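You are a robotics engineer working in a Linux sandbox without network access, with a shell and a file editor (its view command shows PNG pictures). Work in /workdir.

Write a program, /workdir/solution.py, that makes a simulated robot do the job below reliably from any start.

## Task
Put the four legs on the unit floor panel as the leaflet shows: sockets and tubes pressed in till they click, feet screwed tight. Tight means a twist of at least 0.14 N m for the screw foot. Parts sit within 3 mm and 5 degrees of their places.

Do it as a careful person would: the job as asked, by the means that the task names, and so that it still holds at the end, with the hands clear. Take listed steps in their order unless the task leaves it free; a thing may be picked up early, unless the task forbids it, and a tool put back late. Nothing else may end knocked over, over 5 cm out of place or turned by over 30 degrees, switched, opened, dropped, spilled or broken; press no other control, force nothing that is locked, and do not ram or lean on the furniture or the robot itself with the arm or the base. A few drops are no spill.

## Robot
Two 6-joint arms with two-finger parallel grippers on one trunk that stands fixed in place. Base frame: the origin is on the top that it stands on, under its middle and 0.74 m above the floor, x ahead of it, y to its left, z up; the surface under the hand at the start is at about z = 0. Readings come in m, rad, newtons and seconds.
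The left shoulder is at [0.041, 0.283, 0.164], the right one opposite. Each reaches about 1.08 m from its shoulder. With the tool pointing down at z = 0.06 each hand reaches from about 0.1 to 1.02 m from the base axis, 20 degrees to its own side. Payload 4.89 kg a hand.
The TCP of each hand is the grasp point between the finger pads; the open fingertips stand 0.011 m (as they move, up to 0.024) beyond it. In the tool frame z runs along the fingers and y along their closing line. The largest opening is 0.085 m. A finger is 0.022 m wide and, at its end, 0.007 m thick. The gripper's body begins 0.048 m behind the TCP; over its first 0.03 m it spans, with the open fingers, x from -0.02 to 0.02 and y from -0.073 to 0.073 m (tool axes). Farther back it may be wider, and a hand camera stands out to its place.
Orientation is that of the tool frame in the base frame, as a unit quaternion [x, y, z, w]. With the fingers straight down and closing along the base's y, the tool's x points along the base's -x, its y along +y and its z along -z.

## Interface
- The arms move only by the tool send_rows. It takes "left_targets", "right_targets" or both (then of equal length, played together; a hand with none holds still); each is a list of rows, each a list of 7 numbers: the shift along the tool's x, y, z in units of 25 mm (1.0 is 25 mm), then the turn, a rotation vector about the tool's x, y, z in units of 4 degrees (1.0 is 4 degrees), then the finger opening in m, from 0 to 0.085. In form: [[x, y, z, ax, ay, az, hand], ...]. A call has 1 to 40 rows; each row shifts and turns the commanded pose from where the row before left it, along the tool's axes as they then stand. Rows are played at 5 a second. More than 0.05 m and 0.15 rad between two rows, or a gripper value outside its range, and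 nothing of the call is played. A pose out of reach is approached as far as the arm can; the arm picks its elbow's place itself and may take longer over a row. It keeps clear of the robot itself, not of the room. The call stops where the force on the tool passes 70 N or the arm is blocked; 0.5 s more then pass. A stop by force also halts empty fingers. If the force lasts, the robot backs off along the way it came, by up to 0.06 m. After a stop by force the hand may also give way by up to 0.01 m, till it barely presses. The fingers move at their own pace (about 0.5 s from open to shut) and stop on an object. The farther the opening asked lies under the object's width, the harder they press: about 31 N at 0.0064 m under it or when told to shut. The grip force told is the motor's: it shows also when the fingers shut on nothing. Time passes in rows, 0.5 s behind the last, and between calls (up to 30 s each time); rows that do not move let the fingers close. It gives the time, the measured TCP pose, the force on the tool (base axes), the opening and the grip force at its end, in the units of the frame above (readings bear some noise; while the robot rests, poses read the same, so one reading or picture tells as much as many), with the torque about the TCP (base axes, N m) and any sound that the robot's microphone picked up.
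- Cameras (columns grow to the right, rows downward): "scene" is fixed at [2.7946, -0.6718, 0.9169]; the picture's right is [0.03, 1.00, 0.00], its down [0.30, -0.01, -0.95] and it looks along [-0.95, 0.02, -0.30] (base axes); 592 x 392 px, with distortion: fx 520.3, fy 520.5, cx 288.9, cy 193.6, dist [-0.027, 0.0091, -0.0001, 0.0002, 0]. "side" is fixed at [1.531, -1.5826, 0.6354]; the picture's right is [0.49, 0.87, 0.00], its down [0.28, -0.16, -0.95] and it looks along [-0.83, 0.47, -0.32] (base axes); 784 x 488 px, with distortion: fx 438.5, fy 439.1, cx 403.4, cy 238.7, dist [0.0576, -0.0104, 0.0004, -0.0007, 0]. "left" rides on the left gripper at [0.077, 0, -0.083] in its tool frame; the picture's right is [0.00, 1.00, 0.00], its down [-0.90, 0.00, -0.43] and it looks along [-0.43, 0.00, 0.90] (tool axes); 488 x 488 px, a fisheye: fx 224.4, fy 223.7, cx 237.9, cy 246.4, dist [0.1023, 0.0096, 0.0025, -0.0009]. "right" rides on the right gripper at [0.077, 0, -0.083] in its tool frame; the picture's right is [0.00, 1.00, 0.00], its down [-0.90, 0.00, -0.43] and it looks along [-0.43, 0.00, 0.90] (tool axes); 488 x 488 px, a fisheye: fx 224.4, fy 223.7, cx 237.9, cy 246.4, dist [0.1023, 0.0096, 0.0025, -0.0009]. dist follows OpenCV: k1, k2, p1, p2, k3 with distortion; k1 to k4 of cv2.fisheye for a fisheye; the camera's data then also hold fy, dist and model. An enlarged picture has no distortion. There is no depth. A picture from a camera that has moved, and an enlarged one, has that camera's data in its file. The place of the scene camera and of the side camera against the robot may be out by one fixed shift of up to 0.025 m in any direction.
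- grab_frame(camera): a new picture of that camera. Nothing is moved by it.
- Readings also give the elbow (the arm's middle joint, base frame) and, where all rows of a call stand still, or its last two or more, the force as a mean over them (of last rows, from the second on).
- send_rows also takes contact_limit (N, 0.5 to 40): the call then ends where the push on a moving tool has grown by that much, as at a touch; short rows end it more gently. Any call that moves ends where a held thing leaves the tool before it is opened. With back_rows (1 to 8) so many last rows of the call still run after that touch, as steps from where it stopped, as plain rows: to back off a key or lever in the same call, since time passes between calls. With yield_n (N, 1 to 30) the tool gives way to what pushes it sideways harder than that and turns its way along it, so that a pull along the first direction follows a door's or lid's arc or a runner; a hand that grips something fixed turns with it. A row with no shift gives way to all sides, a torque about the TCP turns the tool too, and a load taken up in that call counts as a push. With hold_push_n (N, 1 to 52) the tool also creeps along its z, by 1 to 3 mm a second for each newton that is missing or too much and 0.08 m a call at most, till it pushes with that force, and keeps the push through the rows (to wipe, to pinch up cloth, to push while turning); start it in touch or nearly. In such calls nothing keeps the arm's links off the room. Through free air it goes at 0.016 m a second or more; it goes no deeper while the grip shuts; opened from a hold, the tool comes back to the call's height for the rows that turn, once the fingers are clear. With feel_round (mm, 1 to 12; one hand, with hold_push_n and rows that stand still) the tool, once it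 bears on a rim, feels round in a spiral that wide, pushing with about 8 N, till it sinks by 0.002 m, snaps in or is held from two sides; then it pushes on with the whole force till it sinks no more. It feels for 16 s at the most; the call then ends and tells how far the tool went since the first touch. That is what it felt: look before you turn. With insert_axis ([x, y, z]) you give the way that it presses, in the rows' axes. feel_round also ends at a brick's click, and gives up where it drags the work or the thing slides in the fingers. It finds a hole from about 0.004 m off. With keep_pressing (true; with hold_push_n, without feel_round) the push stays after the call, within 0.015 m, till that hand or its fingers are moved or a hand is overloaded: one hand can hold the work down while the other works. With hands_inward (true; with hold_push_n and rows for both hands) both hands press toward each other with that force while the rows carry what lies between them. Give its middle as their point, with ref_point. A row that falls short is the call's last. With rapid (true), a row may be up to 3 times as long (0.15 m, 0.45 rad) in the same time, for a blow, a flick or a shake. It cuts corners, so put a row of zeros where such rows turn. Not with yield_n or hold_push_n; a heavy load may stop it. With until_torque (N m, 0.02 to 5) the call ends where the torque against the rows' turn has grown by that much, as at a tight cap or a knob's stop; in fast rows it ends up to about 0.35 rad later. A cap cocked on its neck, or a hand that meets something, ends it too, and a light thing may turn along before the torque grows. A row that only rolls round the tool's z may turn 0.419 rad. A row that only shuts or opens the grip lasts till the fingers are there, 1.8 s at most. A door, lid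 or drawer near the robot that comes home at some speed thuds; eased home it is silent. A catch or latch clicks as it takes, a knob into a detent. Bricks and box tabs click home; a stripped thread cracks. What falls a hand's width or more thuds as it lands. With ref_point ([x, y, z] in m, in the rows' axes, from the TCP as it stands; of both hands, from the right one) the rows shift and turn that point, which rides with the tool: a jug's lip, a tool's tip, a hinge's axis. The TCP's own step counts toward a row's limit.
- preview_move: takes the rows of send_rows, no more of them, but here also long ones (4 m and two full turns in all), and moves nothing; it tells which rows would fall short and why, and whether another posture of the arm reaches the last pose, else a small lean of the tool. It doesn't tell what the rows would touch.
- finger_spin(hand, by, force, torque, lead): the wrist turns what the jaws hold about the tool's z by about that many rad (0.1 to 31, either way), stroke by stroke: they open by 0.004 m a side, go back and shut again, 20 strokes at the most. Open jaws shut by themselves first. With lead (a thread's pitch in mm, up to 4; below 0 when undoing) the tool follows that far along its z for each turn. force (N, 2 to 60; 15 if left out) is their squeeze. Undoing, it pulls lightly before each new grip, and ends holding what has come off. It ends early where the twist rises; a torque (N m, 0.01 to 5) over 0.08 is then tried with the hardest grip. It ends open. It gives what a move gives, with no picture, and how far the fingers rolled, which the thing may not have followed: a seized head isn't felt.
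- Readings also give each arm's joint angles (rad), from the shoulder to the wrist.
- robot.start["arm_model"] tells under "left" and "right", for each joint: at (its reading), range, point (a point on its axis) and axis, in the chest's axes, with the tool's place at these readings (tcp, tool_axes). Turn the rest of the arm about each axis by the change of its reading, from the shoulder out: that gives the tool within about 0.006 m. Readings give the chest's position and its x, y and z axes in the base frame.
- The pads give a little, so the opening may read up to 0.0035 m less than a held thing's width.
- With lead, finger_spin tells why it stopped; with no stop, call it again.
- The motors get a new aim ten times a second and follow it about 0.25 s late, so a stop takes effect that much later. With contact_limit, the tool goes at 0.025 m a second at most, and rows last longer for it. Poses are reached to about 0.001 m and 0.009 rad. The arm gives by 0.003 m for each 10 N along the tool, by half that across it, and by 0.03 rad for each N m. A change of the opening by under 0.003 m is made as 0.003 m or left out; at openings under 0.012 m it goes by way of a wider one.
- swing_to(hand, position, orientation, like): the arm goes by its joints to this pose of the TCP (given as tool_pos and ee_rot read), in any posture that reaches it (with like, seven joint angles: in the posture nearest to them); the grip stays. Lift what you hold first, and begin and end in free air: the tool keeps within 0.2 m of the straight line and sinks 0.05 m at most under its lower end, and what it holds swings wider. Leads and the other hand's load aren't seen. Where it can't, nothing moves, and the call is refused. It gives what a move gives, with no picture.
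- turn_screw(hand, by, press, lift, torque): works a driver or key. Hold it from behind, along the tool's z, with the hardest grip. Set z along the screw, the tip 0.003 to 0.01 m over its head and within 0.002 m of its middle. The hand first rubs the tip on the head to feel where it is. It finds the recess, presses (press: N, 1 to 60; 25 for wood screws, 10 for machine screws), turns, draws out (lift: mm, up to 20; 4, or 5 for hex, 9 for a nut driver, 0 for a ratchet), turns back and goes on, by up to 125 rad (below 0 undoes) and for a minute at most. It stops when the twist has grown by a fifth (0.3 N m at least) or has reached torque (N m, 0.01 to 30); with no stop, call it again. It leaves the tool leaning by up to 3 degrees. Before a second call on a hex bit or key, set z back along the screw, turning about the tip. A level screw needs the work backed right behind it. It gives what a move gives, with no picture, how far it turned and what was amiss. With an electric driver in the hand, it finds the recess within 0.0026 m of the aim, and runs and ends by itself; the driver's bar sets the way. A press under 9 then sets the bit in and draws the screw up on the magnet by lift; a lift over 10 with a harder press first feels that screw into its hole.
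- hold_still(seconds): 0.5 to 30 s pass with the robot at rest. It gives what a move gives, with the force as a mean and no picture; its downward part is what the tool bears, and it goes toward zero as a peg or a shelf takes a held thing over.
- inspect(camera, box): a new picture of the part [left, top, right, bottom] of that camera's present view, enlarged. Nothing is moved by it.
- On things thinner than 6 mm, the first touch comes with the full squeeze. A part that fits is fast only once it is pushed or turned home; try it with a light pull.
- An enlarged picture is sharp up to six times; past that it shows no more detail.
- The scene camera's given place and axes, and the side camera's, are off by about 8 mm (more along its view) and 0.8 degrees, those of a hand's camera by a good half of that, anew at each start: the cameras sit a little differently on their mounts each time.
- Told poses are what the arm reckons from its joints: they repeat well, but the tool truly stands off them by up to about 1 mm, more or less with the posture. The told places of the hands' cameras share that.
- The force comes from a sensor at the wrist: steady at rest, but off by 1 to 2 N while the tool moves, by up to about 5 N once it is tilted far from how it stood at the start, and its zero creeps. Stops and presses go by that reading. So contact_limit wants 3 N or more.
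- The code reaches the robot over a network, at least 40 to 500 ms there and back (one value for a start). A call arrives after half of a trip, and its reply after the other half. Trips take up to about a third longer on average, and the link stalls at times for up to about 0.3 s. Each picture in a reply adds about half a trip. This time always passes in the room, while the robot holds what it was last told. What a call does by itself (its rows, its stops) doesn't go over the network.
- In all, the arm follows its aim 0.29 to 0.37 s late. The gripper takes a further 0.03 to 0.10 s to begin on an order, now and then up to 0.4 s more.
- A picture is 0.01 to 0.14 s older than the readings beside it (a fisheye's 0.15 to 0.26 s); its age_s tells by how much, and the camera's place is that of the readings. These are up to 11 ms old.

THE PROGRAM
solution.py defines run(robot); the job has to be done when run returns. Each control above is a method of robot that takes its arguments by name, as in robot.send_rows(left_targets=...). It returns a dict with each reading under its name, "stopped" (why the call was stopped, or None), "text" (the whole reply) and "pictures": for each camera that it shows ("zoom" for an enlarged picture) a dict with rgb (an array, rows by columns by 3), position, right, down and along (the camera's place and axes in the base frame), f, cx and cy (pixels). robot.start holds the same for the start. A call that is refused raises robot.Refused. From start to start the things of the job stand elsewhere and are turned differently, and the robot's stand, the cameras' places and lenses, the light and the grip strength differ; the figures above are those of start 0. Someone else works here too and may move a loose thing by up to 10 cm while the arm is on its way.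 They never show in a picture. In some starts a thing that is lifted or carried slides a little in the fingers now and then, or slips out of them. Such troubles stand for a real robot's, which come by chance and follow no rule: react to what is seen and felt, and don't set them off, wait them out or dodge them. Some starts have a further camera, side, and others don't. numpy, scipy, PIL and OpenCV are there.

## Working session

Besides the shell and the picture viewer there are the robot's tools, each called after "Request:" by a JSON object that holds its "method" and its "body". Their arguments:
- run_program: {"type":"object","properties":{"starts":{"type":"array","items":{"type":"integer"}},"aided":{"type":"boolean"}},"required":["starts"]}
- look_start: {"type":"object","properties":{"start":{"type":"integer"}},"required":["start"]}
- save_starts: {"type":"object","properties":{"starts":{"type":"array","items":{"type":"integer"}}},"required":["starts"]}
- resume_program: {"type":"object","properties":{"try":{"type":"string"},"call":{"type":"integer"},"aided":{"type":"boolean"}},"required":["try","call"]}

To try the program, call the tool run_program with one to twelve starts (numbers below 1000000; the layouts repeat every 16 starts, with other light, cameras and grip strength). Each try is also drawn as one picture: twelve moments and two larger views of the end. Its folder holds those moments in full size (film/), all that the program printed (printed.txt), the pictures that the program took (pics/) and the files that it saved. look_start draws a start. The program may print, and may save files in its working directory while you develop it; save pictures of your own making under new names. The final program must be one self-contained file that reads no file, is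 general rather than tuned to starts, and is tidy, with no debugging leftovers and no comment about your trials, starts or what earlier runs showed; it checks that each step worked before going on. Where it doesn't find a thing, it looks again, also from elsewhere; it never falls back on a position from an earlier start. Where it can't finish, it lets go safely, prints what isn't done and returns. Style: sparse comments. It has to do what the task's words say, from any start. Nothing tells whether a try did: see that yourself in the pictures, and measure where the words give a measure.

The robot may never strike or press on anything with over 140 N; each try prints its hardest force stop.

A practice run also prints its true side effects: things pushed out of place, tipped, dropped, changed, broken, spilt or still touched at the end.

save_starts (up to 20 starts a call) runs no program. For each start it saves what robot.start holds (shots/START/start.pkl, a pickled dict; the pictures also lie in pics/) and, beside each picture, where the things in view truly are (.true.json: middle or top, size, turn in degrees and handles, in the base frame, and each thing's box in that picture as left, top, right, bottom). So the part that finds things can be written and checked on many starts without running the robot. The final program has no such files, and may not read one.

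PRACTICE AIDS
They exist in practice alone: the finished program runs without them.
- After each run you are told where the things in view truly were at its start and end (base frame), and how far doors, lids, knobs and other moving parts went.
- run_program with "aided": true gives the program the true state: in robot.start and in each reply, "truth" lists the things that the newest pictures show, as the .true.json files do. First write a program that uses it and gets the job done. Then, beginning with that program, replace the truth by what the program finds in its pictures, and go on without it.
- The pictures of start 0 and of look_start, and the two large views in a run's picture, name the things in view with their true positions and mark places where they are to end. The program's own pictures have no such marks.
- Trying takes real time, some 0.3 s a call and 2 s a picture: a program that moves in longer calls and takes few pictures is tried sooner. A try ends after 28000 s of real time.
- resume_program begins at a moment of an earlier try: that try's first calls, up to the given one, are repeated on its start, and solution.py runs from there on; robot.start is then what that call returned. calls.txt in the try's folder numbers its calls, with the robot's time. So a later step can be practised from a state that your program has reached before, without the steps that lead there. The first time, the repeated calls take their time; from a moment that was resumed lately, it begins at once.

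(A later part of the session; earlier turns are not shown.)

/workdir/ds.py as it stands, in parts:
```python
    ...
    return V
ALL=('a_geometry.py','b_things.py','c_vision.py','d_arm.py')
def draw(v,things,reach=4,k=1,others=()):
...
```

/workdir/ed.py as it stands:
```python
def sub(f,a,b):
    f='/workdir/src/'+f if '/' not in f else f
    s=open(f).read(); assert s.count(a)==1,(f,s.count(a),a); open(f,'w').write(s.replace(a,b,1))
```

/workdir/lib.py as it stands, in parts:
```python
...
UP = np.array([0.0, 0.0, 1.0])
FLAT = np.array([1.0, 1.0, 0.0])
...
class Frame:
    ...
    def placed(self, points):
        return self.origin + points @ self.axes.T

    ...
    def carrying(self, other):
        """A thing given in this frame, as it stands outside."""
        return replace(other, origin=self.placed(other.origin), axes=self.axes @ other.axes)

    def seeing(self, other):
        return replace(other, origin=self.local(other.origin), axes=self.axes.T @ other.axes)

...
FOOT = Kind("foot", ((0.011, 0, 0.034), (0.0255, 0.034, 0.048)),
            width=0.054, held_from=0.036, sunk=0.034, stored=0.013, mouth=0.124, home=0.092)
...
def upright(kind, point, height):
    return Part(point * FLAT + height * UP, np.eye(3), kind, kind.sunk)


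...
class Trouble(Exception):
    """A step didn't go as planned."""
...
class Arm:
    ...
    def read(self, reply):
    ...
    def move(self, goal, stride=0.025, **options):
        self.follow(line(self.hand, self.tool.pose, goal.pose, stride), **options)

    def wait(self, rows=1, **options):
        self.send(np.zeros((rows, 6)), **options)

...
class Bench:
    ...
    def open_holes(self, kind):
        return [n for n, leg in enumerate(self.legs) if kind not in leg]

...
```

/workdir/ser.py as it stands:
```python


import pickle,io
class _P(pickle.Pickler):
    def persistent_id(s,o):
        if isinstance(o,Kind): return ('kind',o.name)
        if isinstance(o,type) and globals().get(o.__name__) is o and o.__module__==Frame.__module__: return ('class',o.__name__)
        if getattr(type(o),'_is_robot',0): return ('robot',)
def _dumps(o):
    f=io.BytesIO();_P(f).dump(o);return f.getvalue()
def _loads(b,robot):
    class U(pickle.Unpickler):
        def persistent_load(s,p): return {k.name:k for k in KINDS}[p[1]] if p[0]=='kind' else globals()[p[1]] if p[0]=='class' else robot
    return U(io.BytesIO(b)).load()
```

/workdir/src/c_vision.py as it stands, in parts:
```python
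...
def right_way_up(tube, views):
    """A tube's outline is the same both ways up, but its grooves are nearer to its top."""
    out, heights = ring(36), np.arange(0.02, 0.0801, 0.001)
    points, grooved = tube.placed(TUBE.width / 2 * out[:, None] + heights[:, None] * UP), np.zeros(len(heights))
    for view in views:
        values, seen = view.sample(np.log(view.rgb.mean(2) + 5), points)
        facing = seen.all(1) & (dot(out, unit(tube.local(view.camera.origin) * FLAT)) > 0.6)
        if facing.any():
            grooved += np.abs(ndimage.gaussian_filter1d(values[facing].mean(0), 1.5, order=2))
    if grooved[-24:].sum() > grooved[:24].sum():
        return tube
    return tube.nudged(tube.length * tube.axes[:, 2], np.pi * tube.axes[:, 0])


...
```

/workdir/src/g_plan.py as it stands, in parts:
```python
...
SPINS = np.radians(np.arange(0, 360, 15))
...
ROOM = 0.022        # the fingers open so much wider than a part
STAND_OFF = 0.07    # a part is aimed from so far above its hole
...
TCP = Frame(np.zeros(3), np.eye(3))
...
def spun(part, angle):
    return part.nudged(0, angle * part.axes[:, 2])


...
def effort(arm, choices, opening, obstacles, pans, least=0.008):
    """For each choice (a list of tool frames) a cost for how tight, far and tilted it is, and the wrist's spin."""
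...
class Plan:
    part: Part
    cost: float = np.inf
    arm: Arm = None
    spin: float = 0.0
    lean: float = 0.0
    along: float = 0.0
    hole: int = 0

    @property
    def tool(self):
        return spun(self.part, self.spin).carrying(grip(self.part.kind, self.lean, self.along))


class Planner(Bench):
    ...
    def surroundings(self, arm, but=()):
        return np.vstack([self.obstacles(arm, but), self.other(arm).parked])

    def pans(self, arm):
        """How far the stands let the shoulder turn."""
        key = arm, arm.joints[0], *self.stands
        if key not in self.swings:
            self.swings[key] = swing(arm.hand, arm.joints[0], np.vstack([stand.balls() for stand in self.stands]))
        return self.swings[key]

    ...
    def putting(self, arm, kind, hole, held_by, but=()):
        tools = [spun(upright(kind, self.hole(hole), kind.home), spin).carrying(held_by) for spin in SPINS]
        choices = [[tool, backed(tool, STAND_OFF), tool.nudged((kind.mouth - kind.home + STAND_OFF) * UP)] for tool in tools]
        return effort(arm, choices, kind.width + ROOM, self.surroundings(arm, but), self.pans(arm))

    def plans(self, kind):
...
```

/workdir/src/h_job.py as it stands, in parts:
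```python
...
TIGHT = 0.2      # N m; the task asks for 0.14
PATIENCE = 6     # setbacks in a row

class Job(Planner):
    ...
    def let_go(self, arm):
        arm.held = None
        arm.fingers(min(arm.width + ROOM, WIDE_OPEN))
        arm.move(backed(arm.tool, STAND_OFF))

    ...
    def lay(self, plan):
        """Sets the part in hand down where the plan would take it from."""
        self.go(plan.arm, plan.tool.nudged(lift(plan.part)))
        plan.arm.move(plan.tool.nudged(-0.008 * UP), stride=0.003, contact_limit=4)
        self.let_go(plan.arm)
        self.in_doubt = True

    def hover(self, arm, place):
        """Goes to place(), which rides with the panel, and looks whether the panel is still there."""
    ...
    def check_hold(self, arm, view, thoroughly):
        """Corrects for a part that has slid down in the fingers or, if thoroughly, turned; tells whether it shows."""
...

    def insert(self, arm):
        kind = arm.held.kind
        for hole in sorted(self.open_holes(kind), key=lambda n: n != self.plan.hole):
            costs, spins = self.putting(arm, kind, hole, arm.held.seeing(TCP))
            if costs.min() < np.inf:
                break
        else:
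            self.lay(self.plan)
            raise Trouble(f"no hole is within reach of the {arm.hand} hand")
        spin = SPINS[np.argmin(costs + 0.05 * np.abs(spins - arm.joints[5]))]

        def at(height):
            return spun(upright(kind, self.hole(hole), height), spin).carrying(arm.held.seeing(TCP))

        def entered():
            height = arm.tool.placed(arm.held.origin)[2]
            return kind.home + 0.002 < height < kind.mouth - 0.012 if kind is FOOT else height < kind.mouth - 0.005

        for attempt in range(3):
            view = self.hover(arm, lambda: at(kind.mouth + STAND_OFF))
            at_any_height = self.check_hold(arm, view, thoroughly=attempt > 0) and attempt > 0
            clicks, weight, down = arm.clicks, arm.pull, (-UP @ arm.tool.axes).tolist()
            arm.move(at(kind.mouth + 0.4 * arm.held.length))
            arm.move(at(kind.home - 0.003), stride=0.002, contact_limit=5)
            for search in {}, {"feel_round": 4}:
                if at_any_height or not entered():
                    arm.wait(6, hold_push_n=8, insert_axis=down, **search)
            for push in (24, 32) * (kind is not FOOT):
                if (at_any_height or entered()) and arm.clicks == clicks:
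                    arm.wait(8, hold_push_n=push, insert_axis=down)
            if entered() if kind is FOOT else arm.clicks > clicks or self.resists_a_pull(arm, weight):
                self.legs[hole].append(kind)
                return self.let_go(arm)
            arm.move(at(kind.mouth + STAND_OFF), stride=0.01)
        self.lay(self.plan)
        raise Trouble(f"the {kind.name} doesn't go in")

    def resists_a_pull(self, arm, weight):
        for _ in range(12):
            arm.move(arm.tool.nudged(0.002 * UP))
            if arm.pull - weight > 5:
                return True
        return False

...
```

View /workdir/v/m1.jpg

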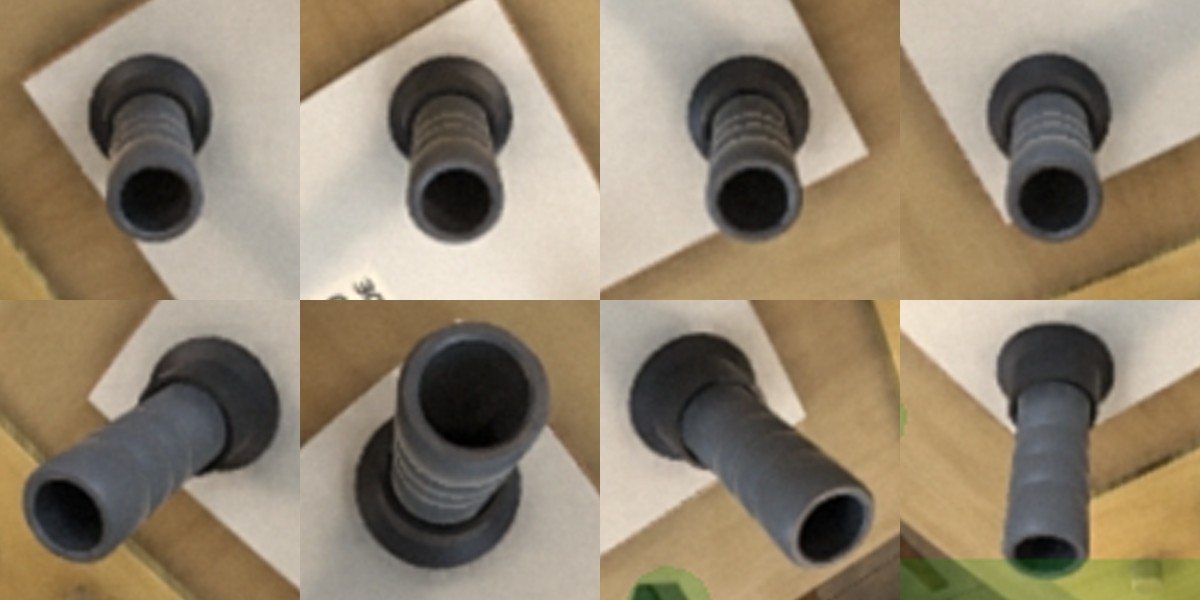

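```bash
cd /workdir && cat > e9.py <<'EOF'
from ed import sub
sub('c_vision.py','''    """A tube's outline is the same both ways up, but its grooves are nearer to its top."""''','''    """A tube's outline is the same both ways up: one that stands hasn't turned over, and the grooves are near the top."""''')
sub('c_vision.py','''    if grooved[-24:].sum() > grooved[:24].sum():
''','''    if tube.axes[2, 2] > 0 if abs(tube.axes[2, 2]) > 0.6 else grooved[-24:].sum() > grooved[:24].sum():
''')
sub('g_plan.py','''    hole: int = 0

''','''    hole: int = 0
    attempts: int = 0

''')
sub('g_plan.py','''        return effort(arm, choices, kind.width + ROOM, self.surroundings(arm, but), self.pans(arm))
''','''        costs, spins = effort(arm, choices, kind.width + ROOM, self.surroundings(arm, but), self.pans(arm))
        taken = any(np.linalg.norm((part.middle - self.hole(hole)) * FLAT) < 0.035 for part in self.loose if part not in but)
        return costs + (np.inf if taken else 0), spins
''')
s=open('src/h_job.py').read()
a=s.index('    def insert(');b=s.index('    def resists_a_pull(')
s=s[:a]+'''    def insert(self, arm):
        kind, again = arm.held.kind, self.plan.attempts > 0
        for hole in sorted(self.open_holes(kind), key=lambda n: n != self.plan.hole):
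            costs, spins = self.putting(arm, kind, hole, arm.held.seeing(TCP))
            if costs.min() < np.inf:
                break
        else:
            self.lay(self.plan)
            raise Trouble(f"no hole is within reach of the {arm.hand} hand")
        spin = SPINS[np.argmin(costs + 0.05 * np.abs(spins - arm.joints[5]))]

        def at(height):
            return spun(upright(kind, self.hole(hole), height), spin).carrying(arm.held.seeing(TCP))

        view = self.hover(arm, lambda: at(kind.mouth + STAND_OFF))
        shows, weight = self.check_hold(arm, view, thoroughly=again), arm.pull
        self.plan.attempts += 1
        arm.move(at(kind.mouth + 0.4 * arm.held.length))
        arm.move(at(kind.home - 0.01), stride=0.002, contact_limit=5)
        if arm.stopped and self.seat(arm, weight, at_any_height=again and shows):
            self.legs[hole].append(kind)
            return self.let_go(arm)
        arm.move(at(kind.mouth + STAND_OFF), stride=0.01)
        if self.plan.attempts > 2:
            self.lay(self.plan)
        raise Trouble(f"the {kind.name} doesn't go in")

    def seat(self, arm, weight, at_any_height):
        """From the first touch on: feels for the hole and presses till the part clicks; a foot has only to enter."""
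        kind, clicks, down = arm.held.kind, arm.clicks, (-UP @ arm.tool.axes).tolist()

        def entered():
            height = arm.tool.placed(arm.held.origin)[2]
            return kind.home + 0.002 < height < kind.mouth - 0.012 if kind is FOOT else height < kind.mouth - 0.005

        for search in {}, {"feel_round": 4}:
            if at_any_height or not entered():
                arm.wait(6, hold_push_n=8, insert_axis=down, **search)
        if kind is FOOT:
            return entered()
        for push in 24, 32:
            if arm.clicks == clicks and (at_any_height or entered()):
                arm.wait(8, hold_push_n=push, insert_axis=down)
        return arm.clicks > clicks or self.resists_a_pull(arm, weight)

'''+s[b:]
s=s.replace("PATIENCE = 6 ","PATIENCE = 9 ")
open('src/h_job.py','w').write(s)
EOF
python3 e9.py; ./mk.sh dbg - h7.py
```

```text
1585
```

Request:
{"method": "run_program", "body": {"starts": [147,151,153,154], "aided": true}}

```text
start 147: the program ran to its end; ended at 1519 s after 675 calls; force stops 0; side effects: none; picture: runs/038_start147/film.png
truly, at the start (base frame, m): unit floor panel middle [0.512, -0.099, 0.009], turned 137.0 degrees; leg socket middle [0.735, -0.37, 0.032], turned 137.0 degrees; leg tube middle [0.866, -0.231, 0.059], turned 137.0 degrees; screw foot middle [0.293, 0.06, 0.037], turned 135.0 degrees; leg socket middle [0.663, -0.301, 0.032], turned 137.0 degrees; leg tube middle [0.428, 0.194, 0.059], turned 135.0 degrees; screw foot middle [0.223, 0.131, 0.037], turned 135.0 degrees; leg socket middle [0.799, -0.303, 0.032], turned 137.0 degrees; leg tube middle [0.793, -0.163, 0.059], turned 137.0 degrees; screw foot middle [0.359, 0.125, 0.037], turned 135.0 degrees; leg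 socket middle [0.726, -0.234, 0.032], turned 137.0 degrees; leg tube middle [0.357, 0.265, 0.059], turned 135.0 degrees; screw foot middle [0.288, 0.196, 0.037], turned 135.0 degrees; unit floor parts board middle [0.329, 0.166, 0.023], turned 135.0 degrees; unit floor leaflet middle [0.301, -0.331, 0.133], turned 120.0 degrees; unit floor parts board middle [0.768, -0.263, 0.013], turned 137.0 degrees
truly, at the end (base frame, m): unit floor panel middle [0.511, -0.1, 0.009], turned 136.0 degrees; leg socket middle [0.51, -0.232, 0.027], turned 155.0 degrees; leg tube middle [0.641, -0.095, 0.074], turned 120.0 degrees; screw foot middle [0.51, -0.232, 0.128], turned 135.0 degrees; leg socket middle [0.38, -0.107, 0.027], turned 166.0 degrees; leg tube middle [0.511, 0.03, 0.074], turned 148.0 degrees; screw foot middle [0.38, -0.107, 0.128], turned 146.0 degrees; leg socket middle [0.641, -0.095, 0.027], turned 151.0 degrees; leg tube middle [0.51, -0.232, 0.074], turned -65.0 degrees; screw foot middle [0.641, -0.095, 0.128], turned 166.0 degrees; leg socket middle [0.511, 0.03, 0.027], turned 143.0 degrees; leg tube middle [0.38, -0.107, 0.074], turned 111.0 degrees; screw foot middle [0.511, 0.03, 0.128], turned 116.0 degrees
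truly, parts that move: brown spares box left lid wing turns from 90 (shut) to 0 (open) degrees: 0 at the start, 0 to 0 on the way, 0 at the end; brown spares box tuck flap turns from 90 (shut) to 0 (open) degrees: -0 at the start, -0 to -0 on the way, -0 at the end
[98 208s] >> the socket has left
[132 294s] >> PANEL [ 0.0187 -0.0391  0.    ]
[152 334s] >> the socket doesn't go in
[183 406s] >> the socket has left
[252 561s] >> PANEL [-0.0237  0.0827  0.    ]
[255 564s] >> the panel doesn't show where it was
[286 626s] >> the tube has left
[335 740s] >> PANEL [ 0.0286 -0.0163  0.    ]
[336 742s] >> the tube has left
[368 817s] >> the left arm has met something
[408 903s] >> the tube has left
[461 1021s] >> the foot has left
[512 1136s] >> the foot has left
[559 1241s] >> the foot has left
[592 1323s] >> PANEL [-0.0404 -0.0677  0.    ]
[599 1342s] >> the foot doesn't go in
[675 1519s] >> done
[675 1519s] end

start 151: the program ran to its end; ended at 2334 s after 970 calls; force stops 0; side effects: none; picture: runs/038_start151/film.png
truly, at the start (base frame, m): unit floor panel middle [0.559, -0.057, 0.009], turned 139.0 degrees; leg socket middle [0.733, -0.37, 0.032], turned 138.0 degrees; leg tube middle [0.861, -0.229, 0.059], turned 138.0 degrees; screw foot middle [0.293, 0.06, 0.037], turned 135.0 degrees; leg socket middle [0.659, -0.302, 0.032], turned 138.0 degrees; leg tube middle [0.428, 0.194, 0.059], turned 135.0 degrees; screw foot middle [0.223, 0.131, 0.037], turned 135.0 degrees; leg socket middle [0.795, -0.302, 0.032], turned 138.0 degrees; leg tube middle [0.787, -0.162, 0.059], turned 138.0 degrees; screw foot middle [0.359, 0.125, 0.037], turned 135.0 degrees; leg socket middle [0.721, -0.234, 0.032], turned 138.0 degrees;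 leg tube middle [0.357, 0.265, 0.059], turned 135.0 degrees; screw foot middle [0.288, 0.196, 0.037], turned 135.0 degrees; unit floor parts board middle [0.763, -0.262, 0.013], turned 138.0 degrees; unit floor parts board middle [0.329, 0.166, 0.023], turned 135.0 degrees; unit floor leaflet middle [0.289, -0.32, 0.133], turned 126.0 degrees
truly, at the end (base frame, m): unit floor panel middle [0.56, -0.051, 0.009], turned 138.0 degrees; leg socket middle [0.563, -0.182, 0.027], turned 136.0 degrees; leg tube middle [0.69, -0.04, 0.074], turned -154.0 degrees; screw foot middle [0.563, -0.182, 0.128], turned 135.0 degrees; leg socket middle [0.429, -0.063, 0.027], turned 133.0 degrees; leg tube middle [0.429, -0.063, 0.074], turned 103.0 degrees; screw foot middle [0.429, -0.063, 0.128], turned 164.0 degrees; leg socket middle [0.69, -0.04, 0.027], turned 150.0 degrees; leg tube middle [0.563, -0.182, 0.074], turned 138.0 degrees; screw foot middle [0.69, -0.04, 0.128], turned 143.0 degrees; leg socket middle [0.555, 0.079, 0.027], turned 153.0 degrees; leg tube middle [0.555, 0.079, 0.074], turned 135.0 degrees; screw foot middle [0.555, 0.079, 0.128], turned 135.0 degrees
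truly, parts that move: brown spares box left lid wing turns from 90 (shut) to 0 (open) degrees: 0 at the start, 0 to 0 on the way, 0 at the end; brown spares box tuck flap turns from 90 (shut) to 0 (open) degrees: -0 at the start, -0 to -0 on the way, -0 at the end
[98 209s] >> the socket has left
[196 426s] >> PANEL [-0.0405  0.067   0.    ]
[199 430s] >> the panel doesn't show where it was
[229 490s] >> the tube has left
[371 852s] >> the tube has left
[717 1702s] >> the foot has left
[749 1783s] >> PANEL [ 0.0057 -0.0909  0.    ]
[755 1800s] >> the foot doesn't go in
[785 1855s] >> the foot has left
[970 2334s] >> done
[970 2334s] end

start 153: the program ran to its end; ended at 2371 s after 847 calls; force stops 0; side effects: none; picture: runs/038_start153/film.png
truly, at the start (base frame, m): unit floor panel middle [0.521, 0.14, 0.009], turned 140.0 degrees; leg socket middle [0.743, -0.184, 0.032], turned 129.0 degrees; leg tube middle [0.89, -0.064, 0.059], turned 129.0 degrees; screw foot middle [0.289, 0.279, 0.037], turned 131.0 degrees; leg socket middle [0.679, -0.107, 0.032], turned 129.0 degrees; leg tube middle [0.432, 0.404, 0.059], turned 131.0 degrees; screw foot middle [0.223, 0.355, 0.037], turned 131.0 degrees; leg socket middle [0.814, -0.126, 0.032], turned 129.0 degrees; leg tube middle [0.826, 0.014, 0.059], turned 129.0 degrees; screw foot middle [0.358, 0.34, 0.037], turned 131.0 degrees; leg socket middle [0.75, -0.049, 0.032], turned 129.0 degrees; leg tube middle [0.366, 0.48, 0.059], turned 131.0 degrees; screw foot middle [0.292, 0.415, 0.037], turned 131.0 degrees; unit floor leaflet middle [0.29, -0.118, 0.133], turned 152.0 degrees; unit floor parts board middle [0.788, -0.082, 0.013], turned 129.0 degrees; unit floor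 parts board middle [0.331, 0.383, 0.023], turned 131.0 degrees
truly, at the end (base frame, m): unit floor panel middle [0.521, 0.138, 0.009], turned 139.0 degrees; leg socket middle [0.527, 0.007, 0.027], turned 139.0 degrees; leg tube middle [0.89, -0.064, 0.059], turned 129.0 degrees; screw foot middle [0.289, 0.279, 0.037], turned 131.0 degrees; leg socket middle [0.391, 0.124, 0.027], turned 159.0 degrees; leg tube middle [0.515, 0.268, 0.074], turned 115.0 degrees; screw foot middle [0.223, 0.355, 0.037], turned 131.0 degrees; leg socket middle [0.651, 0.151, 0.027], turned 158.0 degrees; leg tube middle [0.826, 0.014, 0.059], turned 129.0 degrees; screw foot middle [0.357, 0.34, 0.037], turned 131.0 degrees; leg socket middle [0.515, 0.268, 0.027], turned 144.0 degrees; leg tube middle [0.46, 0.305, 0.015], turned -47.0 degrees; screw foot middle [0.292, 0.415, 0.037], turned 131.0 degrees
[83 204s] >> the socket has left
[116 303s] >> PANEL [0.0616 0.0166 0.    ]
[136 350s] >> the socket doesn't go in
[183 475s] >> the socket has left the right hand
[233 608s] >> PANEL [-0.0195  0.0046  0.    ]
[256 662s] >> the tube has left
[316 842s] >> the fingers met something on their way to the tube
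[335 896s] >> the tube isn't where it was
[415 1124s] >> the tube isn't where it was
[460 1258s] >> the tube isn't where it was
[570 1576s] >> the fingers met something on their way to the tube
[589 1630s] >> the tube isn't where it was
[687 1907s] >> the fingers met something on their way to the tube
[704 1951s] >> the tube isn't where it was
[748 2087s] >> the tube isn't where it was
[844 2361s] >> the tube isn't where it was
[847 2371s] >> ['legs without their tube: 3', 'legs without their foot: 4', 'feet not tight: 4']
[847 2371s] end

start 154: the program ran to its end; ended at 1709 s after 798 calls; force stops 0; side effects: none; picture: runs/038_start154/film.png
truly, at the start (base frame, m): unit floor panel middle [0.56, 0.16, 0.009], turned 135.0 degrees; leg socket middle [0.734, -0.158, 0.032], turned 135.0 degrees; leg tube middle [0.869, -0.025, 0.059], turned 135.0 degrees; screw foot middle [0.293, 0.272, 0.037], turned 135.0 degrees; leg socket middle [0.663, -0.087, 0.032], turned 135.0 degrees; leg tube middle [0.428, 0.407, 0.059], turned 135.0 degrees; screw foot middle [0.223, 0.343, 0.037], turned 135.0 degrees; leg socket middle [0.799, -0.094, 0.032], turned 135.0 degrees; leg tube middle [0.799, 0.046, 0.059], turned 135.0 degrees; screw foot middle [0.359, 0.337, 0.037], turned 135.0 degrees; leg socket middle [0.729, -0.022, 0.032], turned 135.0 degrees; leg tube middle [0.357, 0.477, 0.059], turned 135.0 degrees; screw foot middle [0.288, 0.408, 0.037], turned 135.0 degrees; unit floor parts board middle [0.329, 0.378, 0.023], turned 135.0 degrees
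truly, at the end (base frame, m): unit floor panel middle [0.56, 0.16, 0.009], turned 135.0 degrees; leg socket middle [0.555, 0.029, 0.027], turned 108.0 degrees; leg tube middle [0.555, 0.029, 0.074], turned 74.0 degrees; screw foot middle [0.293, 0.272, 0.037], turned 135.0 degrees; leg socket middle [0.563, 0.291, 0.027], turned 165.0 degrees; leg tube middle [0.563, 0.291, 0.074], turned 117.0 degrees; screw foot middle [0.428, 0.157, 0.128], turned 105.0 degrees; leg socket middle [0.428, 0.157, 0.027], turned 159.0 degrees; leg tube middle [0.69, 0.163, 0.074], turned 126.0 degrees; screw foot middle [0.69, 0.163, 0.128], turned 150.0 degrees; leg socket middle [0.69, 0.163, 0.027], turned 164.0 degrees; leg tube middle [0.428, 0.157, 0.074], turned 105.0 degrees; screw foot middle [0.563, 0.291, 0.128], turned 134.0 degrees
truly, parts that move: brown spares box left lid wing turns from 90 (shut) to 0 (open) degrees: 0 at the start, 0 to 0 on the way, 0 at the end; brown spares box tuck flap turns from 90 (shut) to 0 (open) degrees: -0 at the start, -0 to -0 on the way, -0 at the end
[82 164s] >> PANEL [ 0.0079 -0.0915  0.    ]
[85 167s] >> the panel doesn't show where it was
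[131 257s] >> PANEL [0.0026 0.0606 0.    ]
[132 261s] >> the socket has left
[182 372s] >> PANEL [-0.0567 -0.0119  0.    ]
[185 377s] >> the panel doesn't show where it was
[385 874s] >> PANEL [-0.0451 -0.0205  0.    ]
[389 880s] >> the panel doesn't show where it was
[438 970s] >> the tube has left
[488 1078s] >> the tube has left
[519 1149s] >> the fingers met something on their way to the tube
[539 1192s] >> the fingers met something on their way to the tube
[558 1223s] >> the fingers met something on their way to the tube
[578 1266s] >> the fingers met something on their way to the tube
[597 1298s] >> the fingers met something on their way to the tube
[617 1336s] >> the fingers met something on their way to the tube
[655 1420s] >> PANEL [0.021  0.0232 0.    ]
[658 1425s] >> the panel doesn't show where it was
[700 1506s] >> the foot has left
[733 1584s] >> PANEL [0.0181 0.0586 0.    ]
[739 1598s] >> the foot doesn't go in
[762 1648s] >> the right arm didn't get there: out of reach
[780 1686s] >> the right arm didn't get there: out of reach
[782 1688s] >> the right arm didn't get there: out of reach
[784 1690s] >> the right arm didn't get there: out of reach
[786 1692s] >> the right arm didn't get there: out of reach
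[788 1694s] >> the right arm didn't get there: out of reach
[790 1696s] >> the right arm didn't get there: out of reach
[792 1698s] >> the right arm didn't get there: out of reach
[794 1700s] >> the right arm didn't get there: out of reach
[796 1702s] >> the right arm didn't get there: out of reach
[798 1709s] >> ['legs without their foot: 1', 'feet not tight: 1']
[798 1709s] end
```

```bash
cd /workdir && ls && wc -l src/*.py && cat mk.sh lg.sh sm.sh
```

```text
dbg.py
ds.py
e1.py
e2.py
e3.py
e4.py
e5.py
e6.py
e7.py
e8.py
e9.py
ed.py
h1.py
h2.py
h3.py
h4.py
h5.py
h6.py
h7.py
kin.py
lay.pkl
lay.py
lg.sh
lib.py
mk.sh
mont.py
mounts.pkl
pics
pp.py
rp.py
runs
ser.py
shots
sm.sh
solution.py
src
src_v1
start0
t1.py
t2.py
t3.py
t4.py
t5.py
t6.py
t7.py
tl.py
tp1.py
tp2.py
tp3.py
tp4.py
tp5.py
tp6.py
tp7.py
tp8.py
tp9.py
tv1.py
tv10.py
tv11.py
tv12.py
tv13.py
tv14.py
tv15.py
tv16.py
tv17.py
tv18.py
tv19.py
tv2.py
tv20.py
tv21.py
tv22.py
tv23.py
tv24.py
tv25.py
tv26.py
tv27.py
tv28.py
tv29.py
tv3.py
tv30.py
tv31.py
tv32.py
tv33.py
tv4.py
tv5.py
tv6.py
tv7.py
tv8.py
tv9.py
v
xlib.py
  184 src/a_geometry.py
  206 src/b_things.py
  217 src/c_vision.py
  137 src/d_arm.py
   73 src/e_route.py
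  249 src/f_bench.py
  200 src/g_plan.py
  319 src/h_job.py
 1585 total
#!/bin/bash
# mk.sh : final | mk.sh dbg [state.pkl|-] [hook.py]
cd /workdir && cat src/*.py ser.py > lib.py && cat src/*.py > solution.py
if [ -n "$1" ]; then cat ser.py dbg.py >> solution.py
  if [ -n "$2" ] && [ "$2" != - ]; then echo "_STATE='$(base64 -w0 $2)'" >> solution.py; fi
  if [ -n "$3" ]; then cat $3 >> solution.py; fi
fi
python3 -c "import solution" && cat src/*.py | wc -l
#!/bin/bash
grep -v -E '^\[[0-9]* [0-9]*s\]    |follow_stands|calibrate|find_stands' $1/log.txt | sed -E 's/array//g; s/ +/ /g; s/ [0-9]+s\]/]/' | awk '{k=$0; sub(/^\[[0-9]*\]/,"",k); if(k!=p) print; p=k}' | cut -c1-210 | sed -n "${2:-1},${3:-30}p"
#!/bin/bash
for d in "$@"; do f=$d/log.txt; echo "== $d: snaps $(grep -c snap $f) feel $(grep -c 'feel=' $f) push8 $(grep -c 'hold=8 p' $f) tight $(grep 'feel_height' $f | awk '{printf $4" "}') $(tail -n1 $f)"; grep -E '>>|corrected|Traceback|Error|lay |survey|heard.*(thud|crack)' $f | cut -c1-220; done
```

```bash
cd /workdir && cat src/h_job.py
```

```text
# ---------------------------------------------------------------- the job

TIGHT = 0.2      # N m; the task asks for 0.14
PATIENCE = 9     # setbacks in a row


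class Job(Planner):
    def __init__(self, robot):
        super().__init__(robot)
        self.explored = False
        self.in_doubt = False   # whether to look round before going on
        self.reassured = False  # whether the last step was such a look
        self.plan = None        # how the part in hand was taken
        self.tight = set()
        self.displaced = {}     # where the stands belong that have been slid aside

    def use(self, arm):
        self.park(self.other(arm))
        self.working = arm

    def go(self, arm, goal):
        if not self.travel(arm, goal):
            raise Trouble(f"no free way for the {arm.hand} arm")

    def reach(self, arm, goal, what):
        arm.move(goal, stride=0.005, contact_limit=6)
        if arm.stopped:
            raise Trouble(f"the fingers met something on their way to the {what}")

    def let_go(self, arm):
        arm.held = None
        arm.fingers(min(arm.width + ROOM, WIDE_OPEN))
        arm.move(backed(arm.tool, STAND_OFF))

    def pick(self, plan):
        arm, part, kind = plan.arm, plan.part, plan.part.kind
        self.use(arm)
        arm.opening = opening_for(part)
        self.failed_grips.append(plan.tool)
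        for _ in range(3):
            self.go(arm, backed(plan.tool, LOOK_FROM))
            seen, share = self.refit(part, [self.look(arm)], (10, 7, 5, 3, 2))
            if not share > 0.55:
                self.loose.remove(part)
                raise Trouble(f"the {kind.name} isn't where it was")
            moved, part.origin = np.linalg.norm(seen.origin - part.origin), seen.origin
            if moved < 0.005:
                break
        arm.move(backed(plan.tool, LOOK_FROM - 0.02))
        self.reach(arm, plan.tool, kind.name)
        arm.fingers(0)
        self.loose.remove(part)
        if arm.width < kind.width - 0.005 or (arm.width > kind.width + 0.005 and abs(plan.lean) <= LEANS[-1]):
            raise Trouble(f"the fingers didn't close on the {kind.name}")
        self.failed_grips.pop()
        self.plan, arm.held = plan, arm.tool.seeing(replace(part, sunk=0))
        arm.held.origin[1] = 0
        arm.move(arm.tool.nudged(lift(part)), stride=0.012)

    def lay(self, plan):
        """Sets the part in hand down where the plan would take it from."""
        self.go(plan.arm, plan.tool.nudged(lift(plan.part)))
        plan.arm.move(plan.tool.nudged(-0.008 * UP), stride=0.003, contact_limit=4)
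        self.let_go(plan.arm)
        self.in_doubt = True

    def hover(self, arm, place):
        """Goes to place(), which rides with the panel, and looks whether the panel is still there."""
        for _ in range(3):
            goal = place()
            self.go(arm, goal)
            view = self.look(arm)
            if not self.find_panel([view]) and not self.reassured:
                break
            if np.linalg.norm(place().origin - goal.origin) < 0.008:
                return view
        raise Trouble("the panel doesn't show where it was")

    def check_hold(self, arm, view, thoroughly):
        """Corrects for a part that has slid down in the fingers or, if thoroughly, turned; tells whether it shows."""
        part, (x, y, _) = arm.tool.carrying(arm.held), arm.tool.axes.T
        freedom = [np.r_[0.02 * part.axes[:, 2], 0, 0, 0], np.r_[0.002 * y, 0, 0, 0]]
        freedom += [np.r_[0.01 * x, 0, 0, 0], np.r_[0, 0, 0, 0.1 * y]] * thoroughly
        guesses = (part.nudged(-share * part.length * part.axes[:, 2]) for share in (0, 0.15, 0.3))
        finds = [fitted(guess, [view], np.transpose(freedom), (10, 6, 4, 3), self.parts(), slack=2) for guess in guesses]
        seen = next(iter(best_first(finds, SEEN)), None)
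        if seen and (thoroughly or seen.origin[2] < part.origin[2] - 0.004):
            arm.held = arm.tool.seeing(seen)
            arm.held.origin[1] = 0
        return bool(seen)

    def insert(self, arm):
        kind, again = arm.held.kind, self.plan.attempts > 0
        for hole in sorted(self.open_holes(kind), key=lambda n: n != self.plan.hole):
            costs, spins = self.putting(arm, kind, hole, arm.held.seeing(TCP))
            if costs.min() < np.inf:
                break
        else:
            self.lay(self.plan)
            raise Trouble(f"no hole is within reach of the {arm.hand} hand")
        spin = SPINS[np.argmin(costs + 0.05 * np.abs(spins - arm.joints[5]))]

        def at(height):
            return spun(upright(kind, self.hole(hole), height), spin).carrying(arm.held.seeing(TCP))

        view = self.hover(arm, lambda: at(kind.mouth + STAND_OFF))
        shows, weight = self.check_hold(arm, view, thoroughly=again), arm.pull
        self.plan.attempts += 1
        arm.move(at(kind.mouth + 0.4 * arm.held.length))
        arm.move(at(kind.home - 0.01), stride=0.002, contact_limit=5)
        if arm.stopped and self.seat(arm, weight, at_any_height=again and shows):
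            self.legs[hole].append(kind)
            return self.let_go(arm)
        arm.move(at(kind.mouth + STAND_OFF), stride=0.01)
        if self.plan.attempts > 2:
            self.lay(self.plan)
        raise Trouble(f"the {kind.name} doesn't go in")

    def seat(self, arm, weight, at_any_height):
        """From the first touch on: feels for the hole and presses till the part clicks; a foot has only to enter."""
        kind, clicks, down = arm.held.kind, arm.clicks, (-UP @ arm.tool.axes).tolist()

        def entered():
            height = arm.tool.placed(arm.held.origin)[2]
            return kind.home + 0.002 < height < kind.mouth - 0.012 if kind is FOOT else height < kind.mouth - 0.005

        for search in {}, {"feel_round": 4}:
            if at_any_height or not entered():
                arm.wait(6, hold_push_n=8, insert_axis=down, **search)
        if kind is FOOT:
            return entered()
        for push in 24, 32:
            if arm.clicks == clicks and (at_any_height or entered()):
                arm.wait(8, hold_push_n=push, insert_axis=down)
        return arm.clicks > clicks or self.resists_a_pull(arm, weight)

    def resists_a_pull(self, arm, weight):
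        for _ in range(12):
            arm.move(arm.tool.nudged(0.002 * UP))
            if arm.pull - weight > 5:
                return True
        return False

    def screw(self, hole):
        """Turns a foot down stroke by stroke, till its twist says that it is tight."""
        choices = [(arm, *self.putting(arm, FOOT, hole, grip(FOOT, 0))) for arm in self.arms]
        arm, costs, spins = max(choices, key=lambda c: 0.2 * (c[0] is self.working) - np.minimum(c[1], 5).mean())
        if np.isfinite(costs).mean() < 0.7:
            raise Trouble("no hand can turn the foot")
        self.use(arm)
        sense = MIRROR[arm.hand][1]
        spin = SPINS[np.argmin(np.where(np.isfinite(costs), spins * sense, 9))]

        def at(height):
            return spun(upright(FOOT, self.hole(hole), height), spin).carrying(grip(FOOT, 0))

        arm.opening = FOOT.width + ROOM
        self.hover(arm, lambda: at(FOOT.home + STAND_OFF))
        arm.move(at(FOOT.home + 0.04))
        self.reach(arm, at(FOOT.home + 0.004), "foot")
        for _ in range(8):
            if self.stroke(arm, hole, sense):
                break
            arm.fingers(FOOT.width + 0.012)
            arm.roll(-2.8 - arm.joints[5] * sense, 0.35)
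        else:
            raise Trouble("the foot doesn't come tight")
        self.let_go(arm)
        if abs(self.feel_height(arm) - upright(FOOT, UP, FOOT.home).length - FOOT.home) > 0.004:
            raise Trouble("the foot is stiff, but not down")
        self.tight.add(hole)

    def stroke(self, arm, hole, sense):
        """Grips the foot and turns it as far as the wrist goes; tells whether it has come tight."""
        zero = arm.steady_twist()
        arm.fingers(0)
        if arm.width < TUBE.width + 0.005:
            self.legs[hole].remove(FOOT)
        if abs(arm.width - FOOT.width) > 0.005:
            raise Trouble("the fingers didn't close on the foot")
        arm.roll(min(2.2 - arm.joints[5] * sense, 5.2), 0.135, hold_push_n=4, until_torque=0.08)
        stiff = bool(arm.stopped)
        for step in range(24):
            twist = arm.steady_twist() - zero
            if twist > TIGHT:
                return True
            if (twist < 0.05 and not (stiff and step < 8)) or arm.joints[5] * sense > 2.88:
                break
            arm.roll(0.04, 0.04)
        return False

    def feel_height(self, arm):
        """Touches what is under the hand with the shut fingertips, and gives its height."""
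        above = arm.tool
        arm.fingers(0.02)
        arm.move(above.nudged(-STAND_OFF * UP), stride=0.003, contact_limit=4)
        height = arm.tool.origin[2] - fingertip(arm.width)
        arm.move(above)
        return height

    def slide(self, n, goal):
        """Slides a stand to the goal by a corner of its sheet."""
        for arm in self.working, self.other(self.working):
            self.park(arm, clear_of=np.vstack([stand.balls() for stand in self.stands[n].way_to(goal)]))
        choice = self.sliding(self.stands[n], goal)
        if not choice:
            raise Trouble("no hand can slide the leaflet")
        arm, held_by = choice
        self.use(arm)
        arm.opening = 2 * ROOM
        self.go(arm, backed(self.stands[n].carrying(held_by), STAND_OFF))
        self.follow_stands([self.look(arm)])
        self.go(arm, backed(self.stands[n].carrying(held_by), STAND_OFF))
        self.reach(arm, self.stands[n].carrying(held_by), "leaflet")
        arm.fingers(0)
        arm.move(goal.carrying(held_by), stride=0.005, contact_limit=15)
        moved = arm.tool.carrying(held_by.seeing(TCP))
        self.stands[n] = level(Stand, moved.yaw).nudged(moved.origin * FLAT)
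        arm.fingers(2 * ROOM)
        arm.move(backed(arm.tool, STAND_OFF))
        self.follow_stands(self.look_round(arm, self.panel.origin, 0.32))
        if np.linalg.norm(self.stands[n].origin - goal.origin) > 0.025:
            raise Trouble("the leaflet didn't slide to its place")

    def fit(self, kind):
        """Fits one more part, or does what that needs first."""
        if self.working.held:
            return self.insert(self.working)
        plans = self.plans(kind)
        blocked = [plan.part for plan in plans if not plan.arm]
        for part in blocked:
            take, lay = self.turning(part) if part.fallen else (None, None)
            if take:
                self.pick(take)
                return self.lay(lay)
        room = blocked and self.making_room()
        if room:
            self.displaced.setdefault(room[0], self.stands[room[0]])
            return self.slide(*room)
        if len(blocked) == len(plans):
            raise Trouble(f"no {kind.name} is within reach")
        self.pick(min((plan for plan in plans if plan.arm), key=lambda plan: (not plan.part.fallen, plan.cost)))
        self.insert(self.working)

    def put_stands_back(self):
        for n, home in list(self.displaced.items()):
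            if np.linalg.norm(self.stands[n].origin - home.origin) > 0.02:
                self.slide(n, home)
            del self.displaced[n]

    def back_off(self, arm):
        if not arm.held:
            arm.fingers(min(arm.width + ROOM, WIDE_OPEN))
        if arm.tool.origin[2] < 0.22 or arm.leaning:
            pose = raised(arm.hand, arm.tool.pose, arm.tool.origin[2] + 0.05)
            arm.follow(line(arm.hand, arm.tool.pose, pose, 0.005), contact_limit=10)

    def step(self):
        slack = [n for n, leg in enumerate(self.legs) if FOOT in leg and n not in self.tight]
        if not self.explored:
            self.explore()
            self.explored, self.in_doubt = True, any(map(self.missing, KINDS))
        elif self.in_doubt:
            self.back_off(self.working)
            self.survey(self.working.tool.origin * FLAT)
            self.in_doubt = False
        elif slack:
            self.screw(slack[0])
        elif len(self.tight) < 4:
            self.fit(KINDS[min(map(len, self.legs))])
        else:
            self.put_stands_back()

    def progress(self):
        return sum(map(len, self.legs)) + len(self.tight)

    def undone(self):
        counts = [(f"legs without their {kind.name}", len(self.open_holes(kind))) for kind in KINDS]
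        counts += [("feet not tight", 4 - len(self.tight)), ("leaflets not put back", len(self.displaced))]
        return [f"{what}: {count}" for what, count in counts if count]

    def work(self):
        setbacks = 0
        for _ in range(150):
            before, surveying = self.progress(), self.in_doubt
            try:
                self.step()
            except Trouble as trouble:
                print(trouble)
                setbacks += 1
                self.in_doubt = self.explored
            except Lost as loss:
                print(loss)
                return
            self.reassured = surveying
            if self.progress() > before:
                setbacks = 0
            if setbacks > PATIENCE or not self.undone():
                return

    def leave(self):
        """Lets go of everything and takes the hands out of the way."""
        chores = [lambda: self.back_off(self.working), self.put_stands_back, *(partial(self.park, arm) for arm in self.arms)]
        if self.working.held:
            chores.insert(0, partial(self.lay, self.plan))
        for chore in chores:
            try:
                chore()
            except Trouble as trouble:
                print(trouble)


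def run(robot):
    job = Job(robot)
    job.work()
    job.leave()
    print("not done: " + "; ".join(job.undone()) if job.undone() else "done")
```

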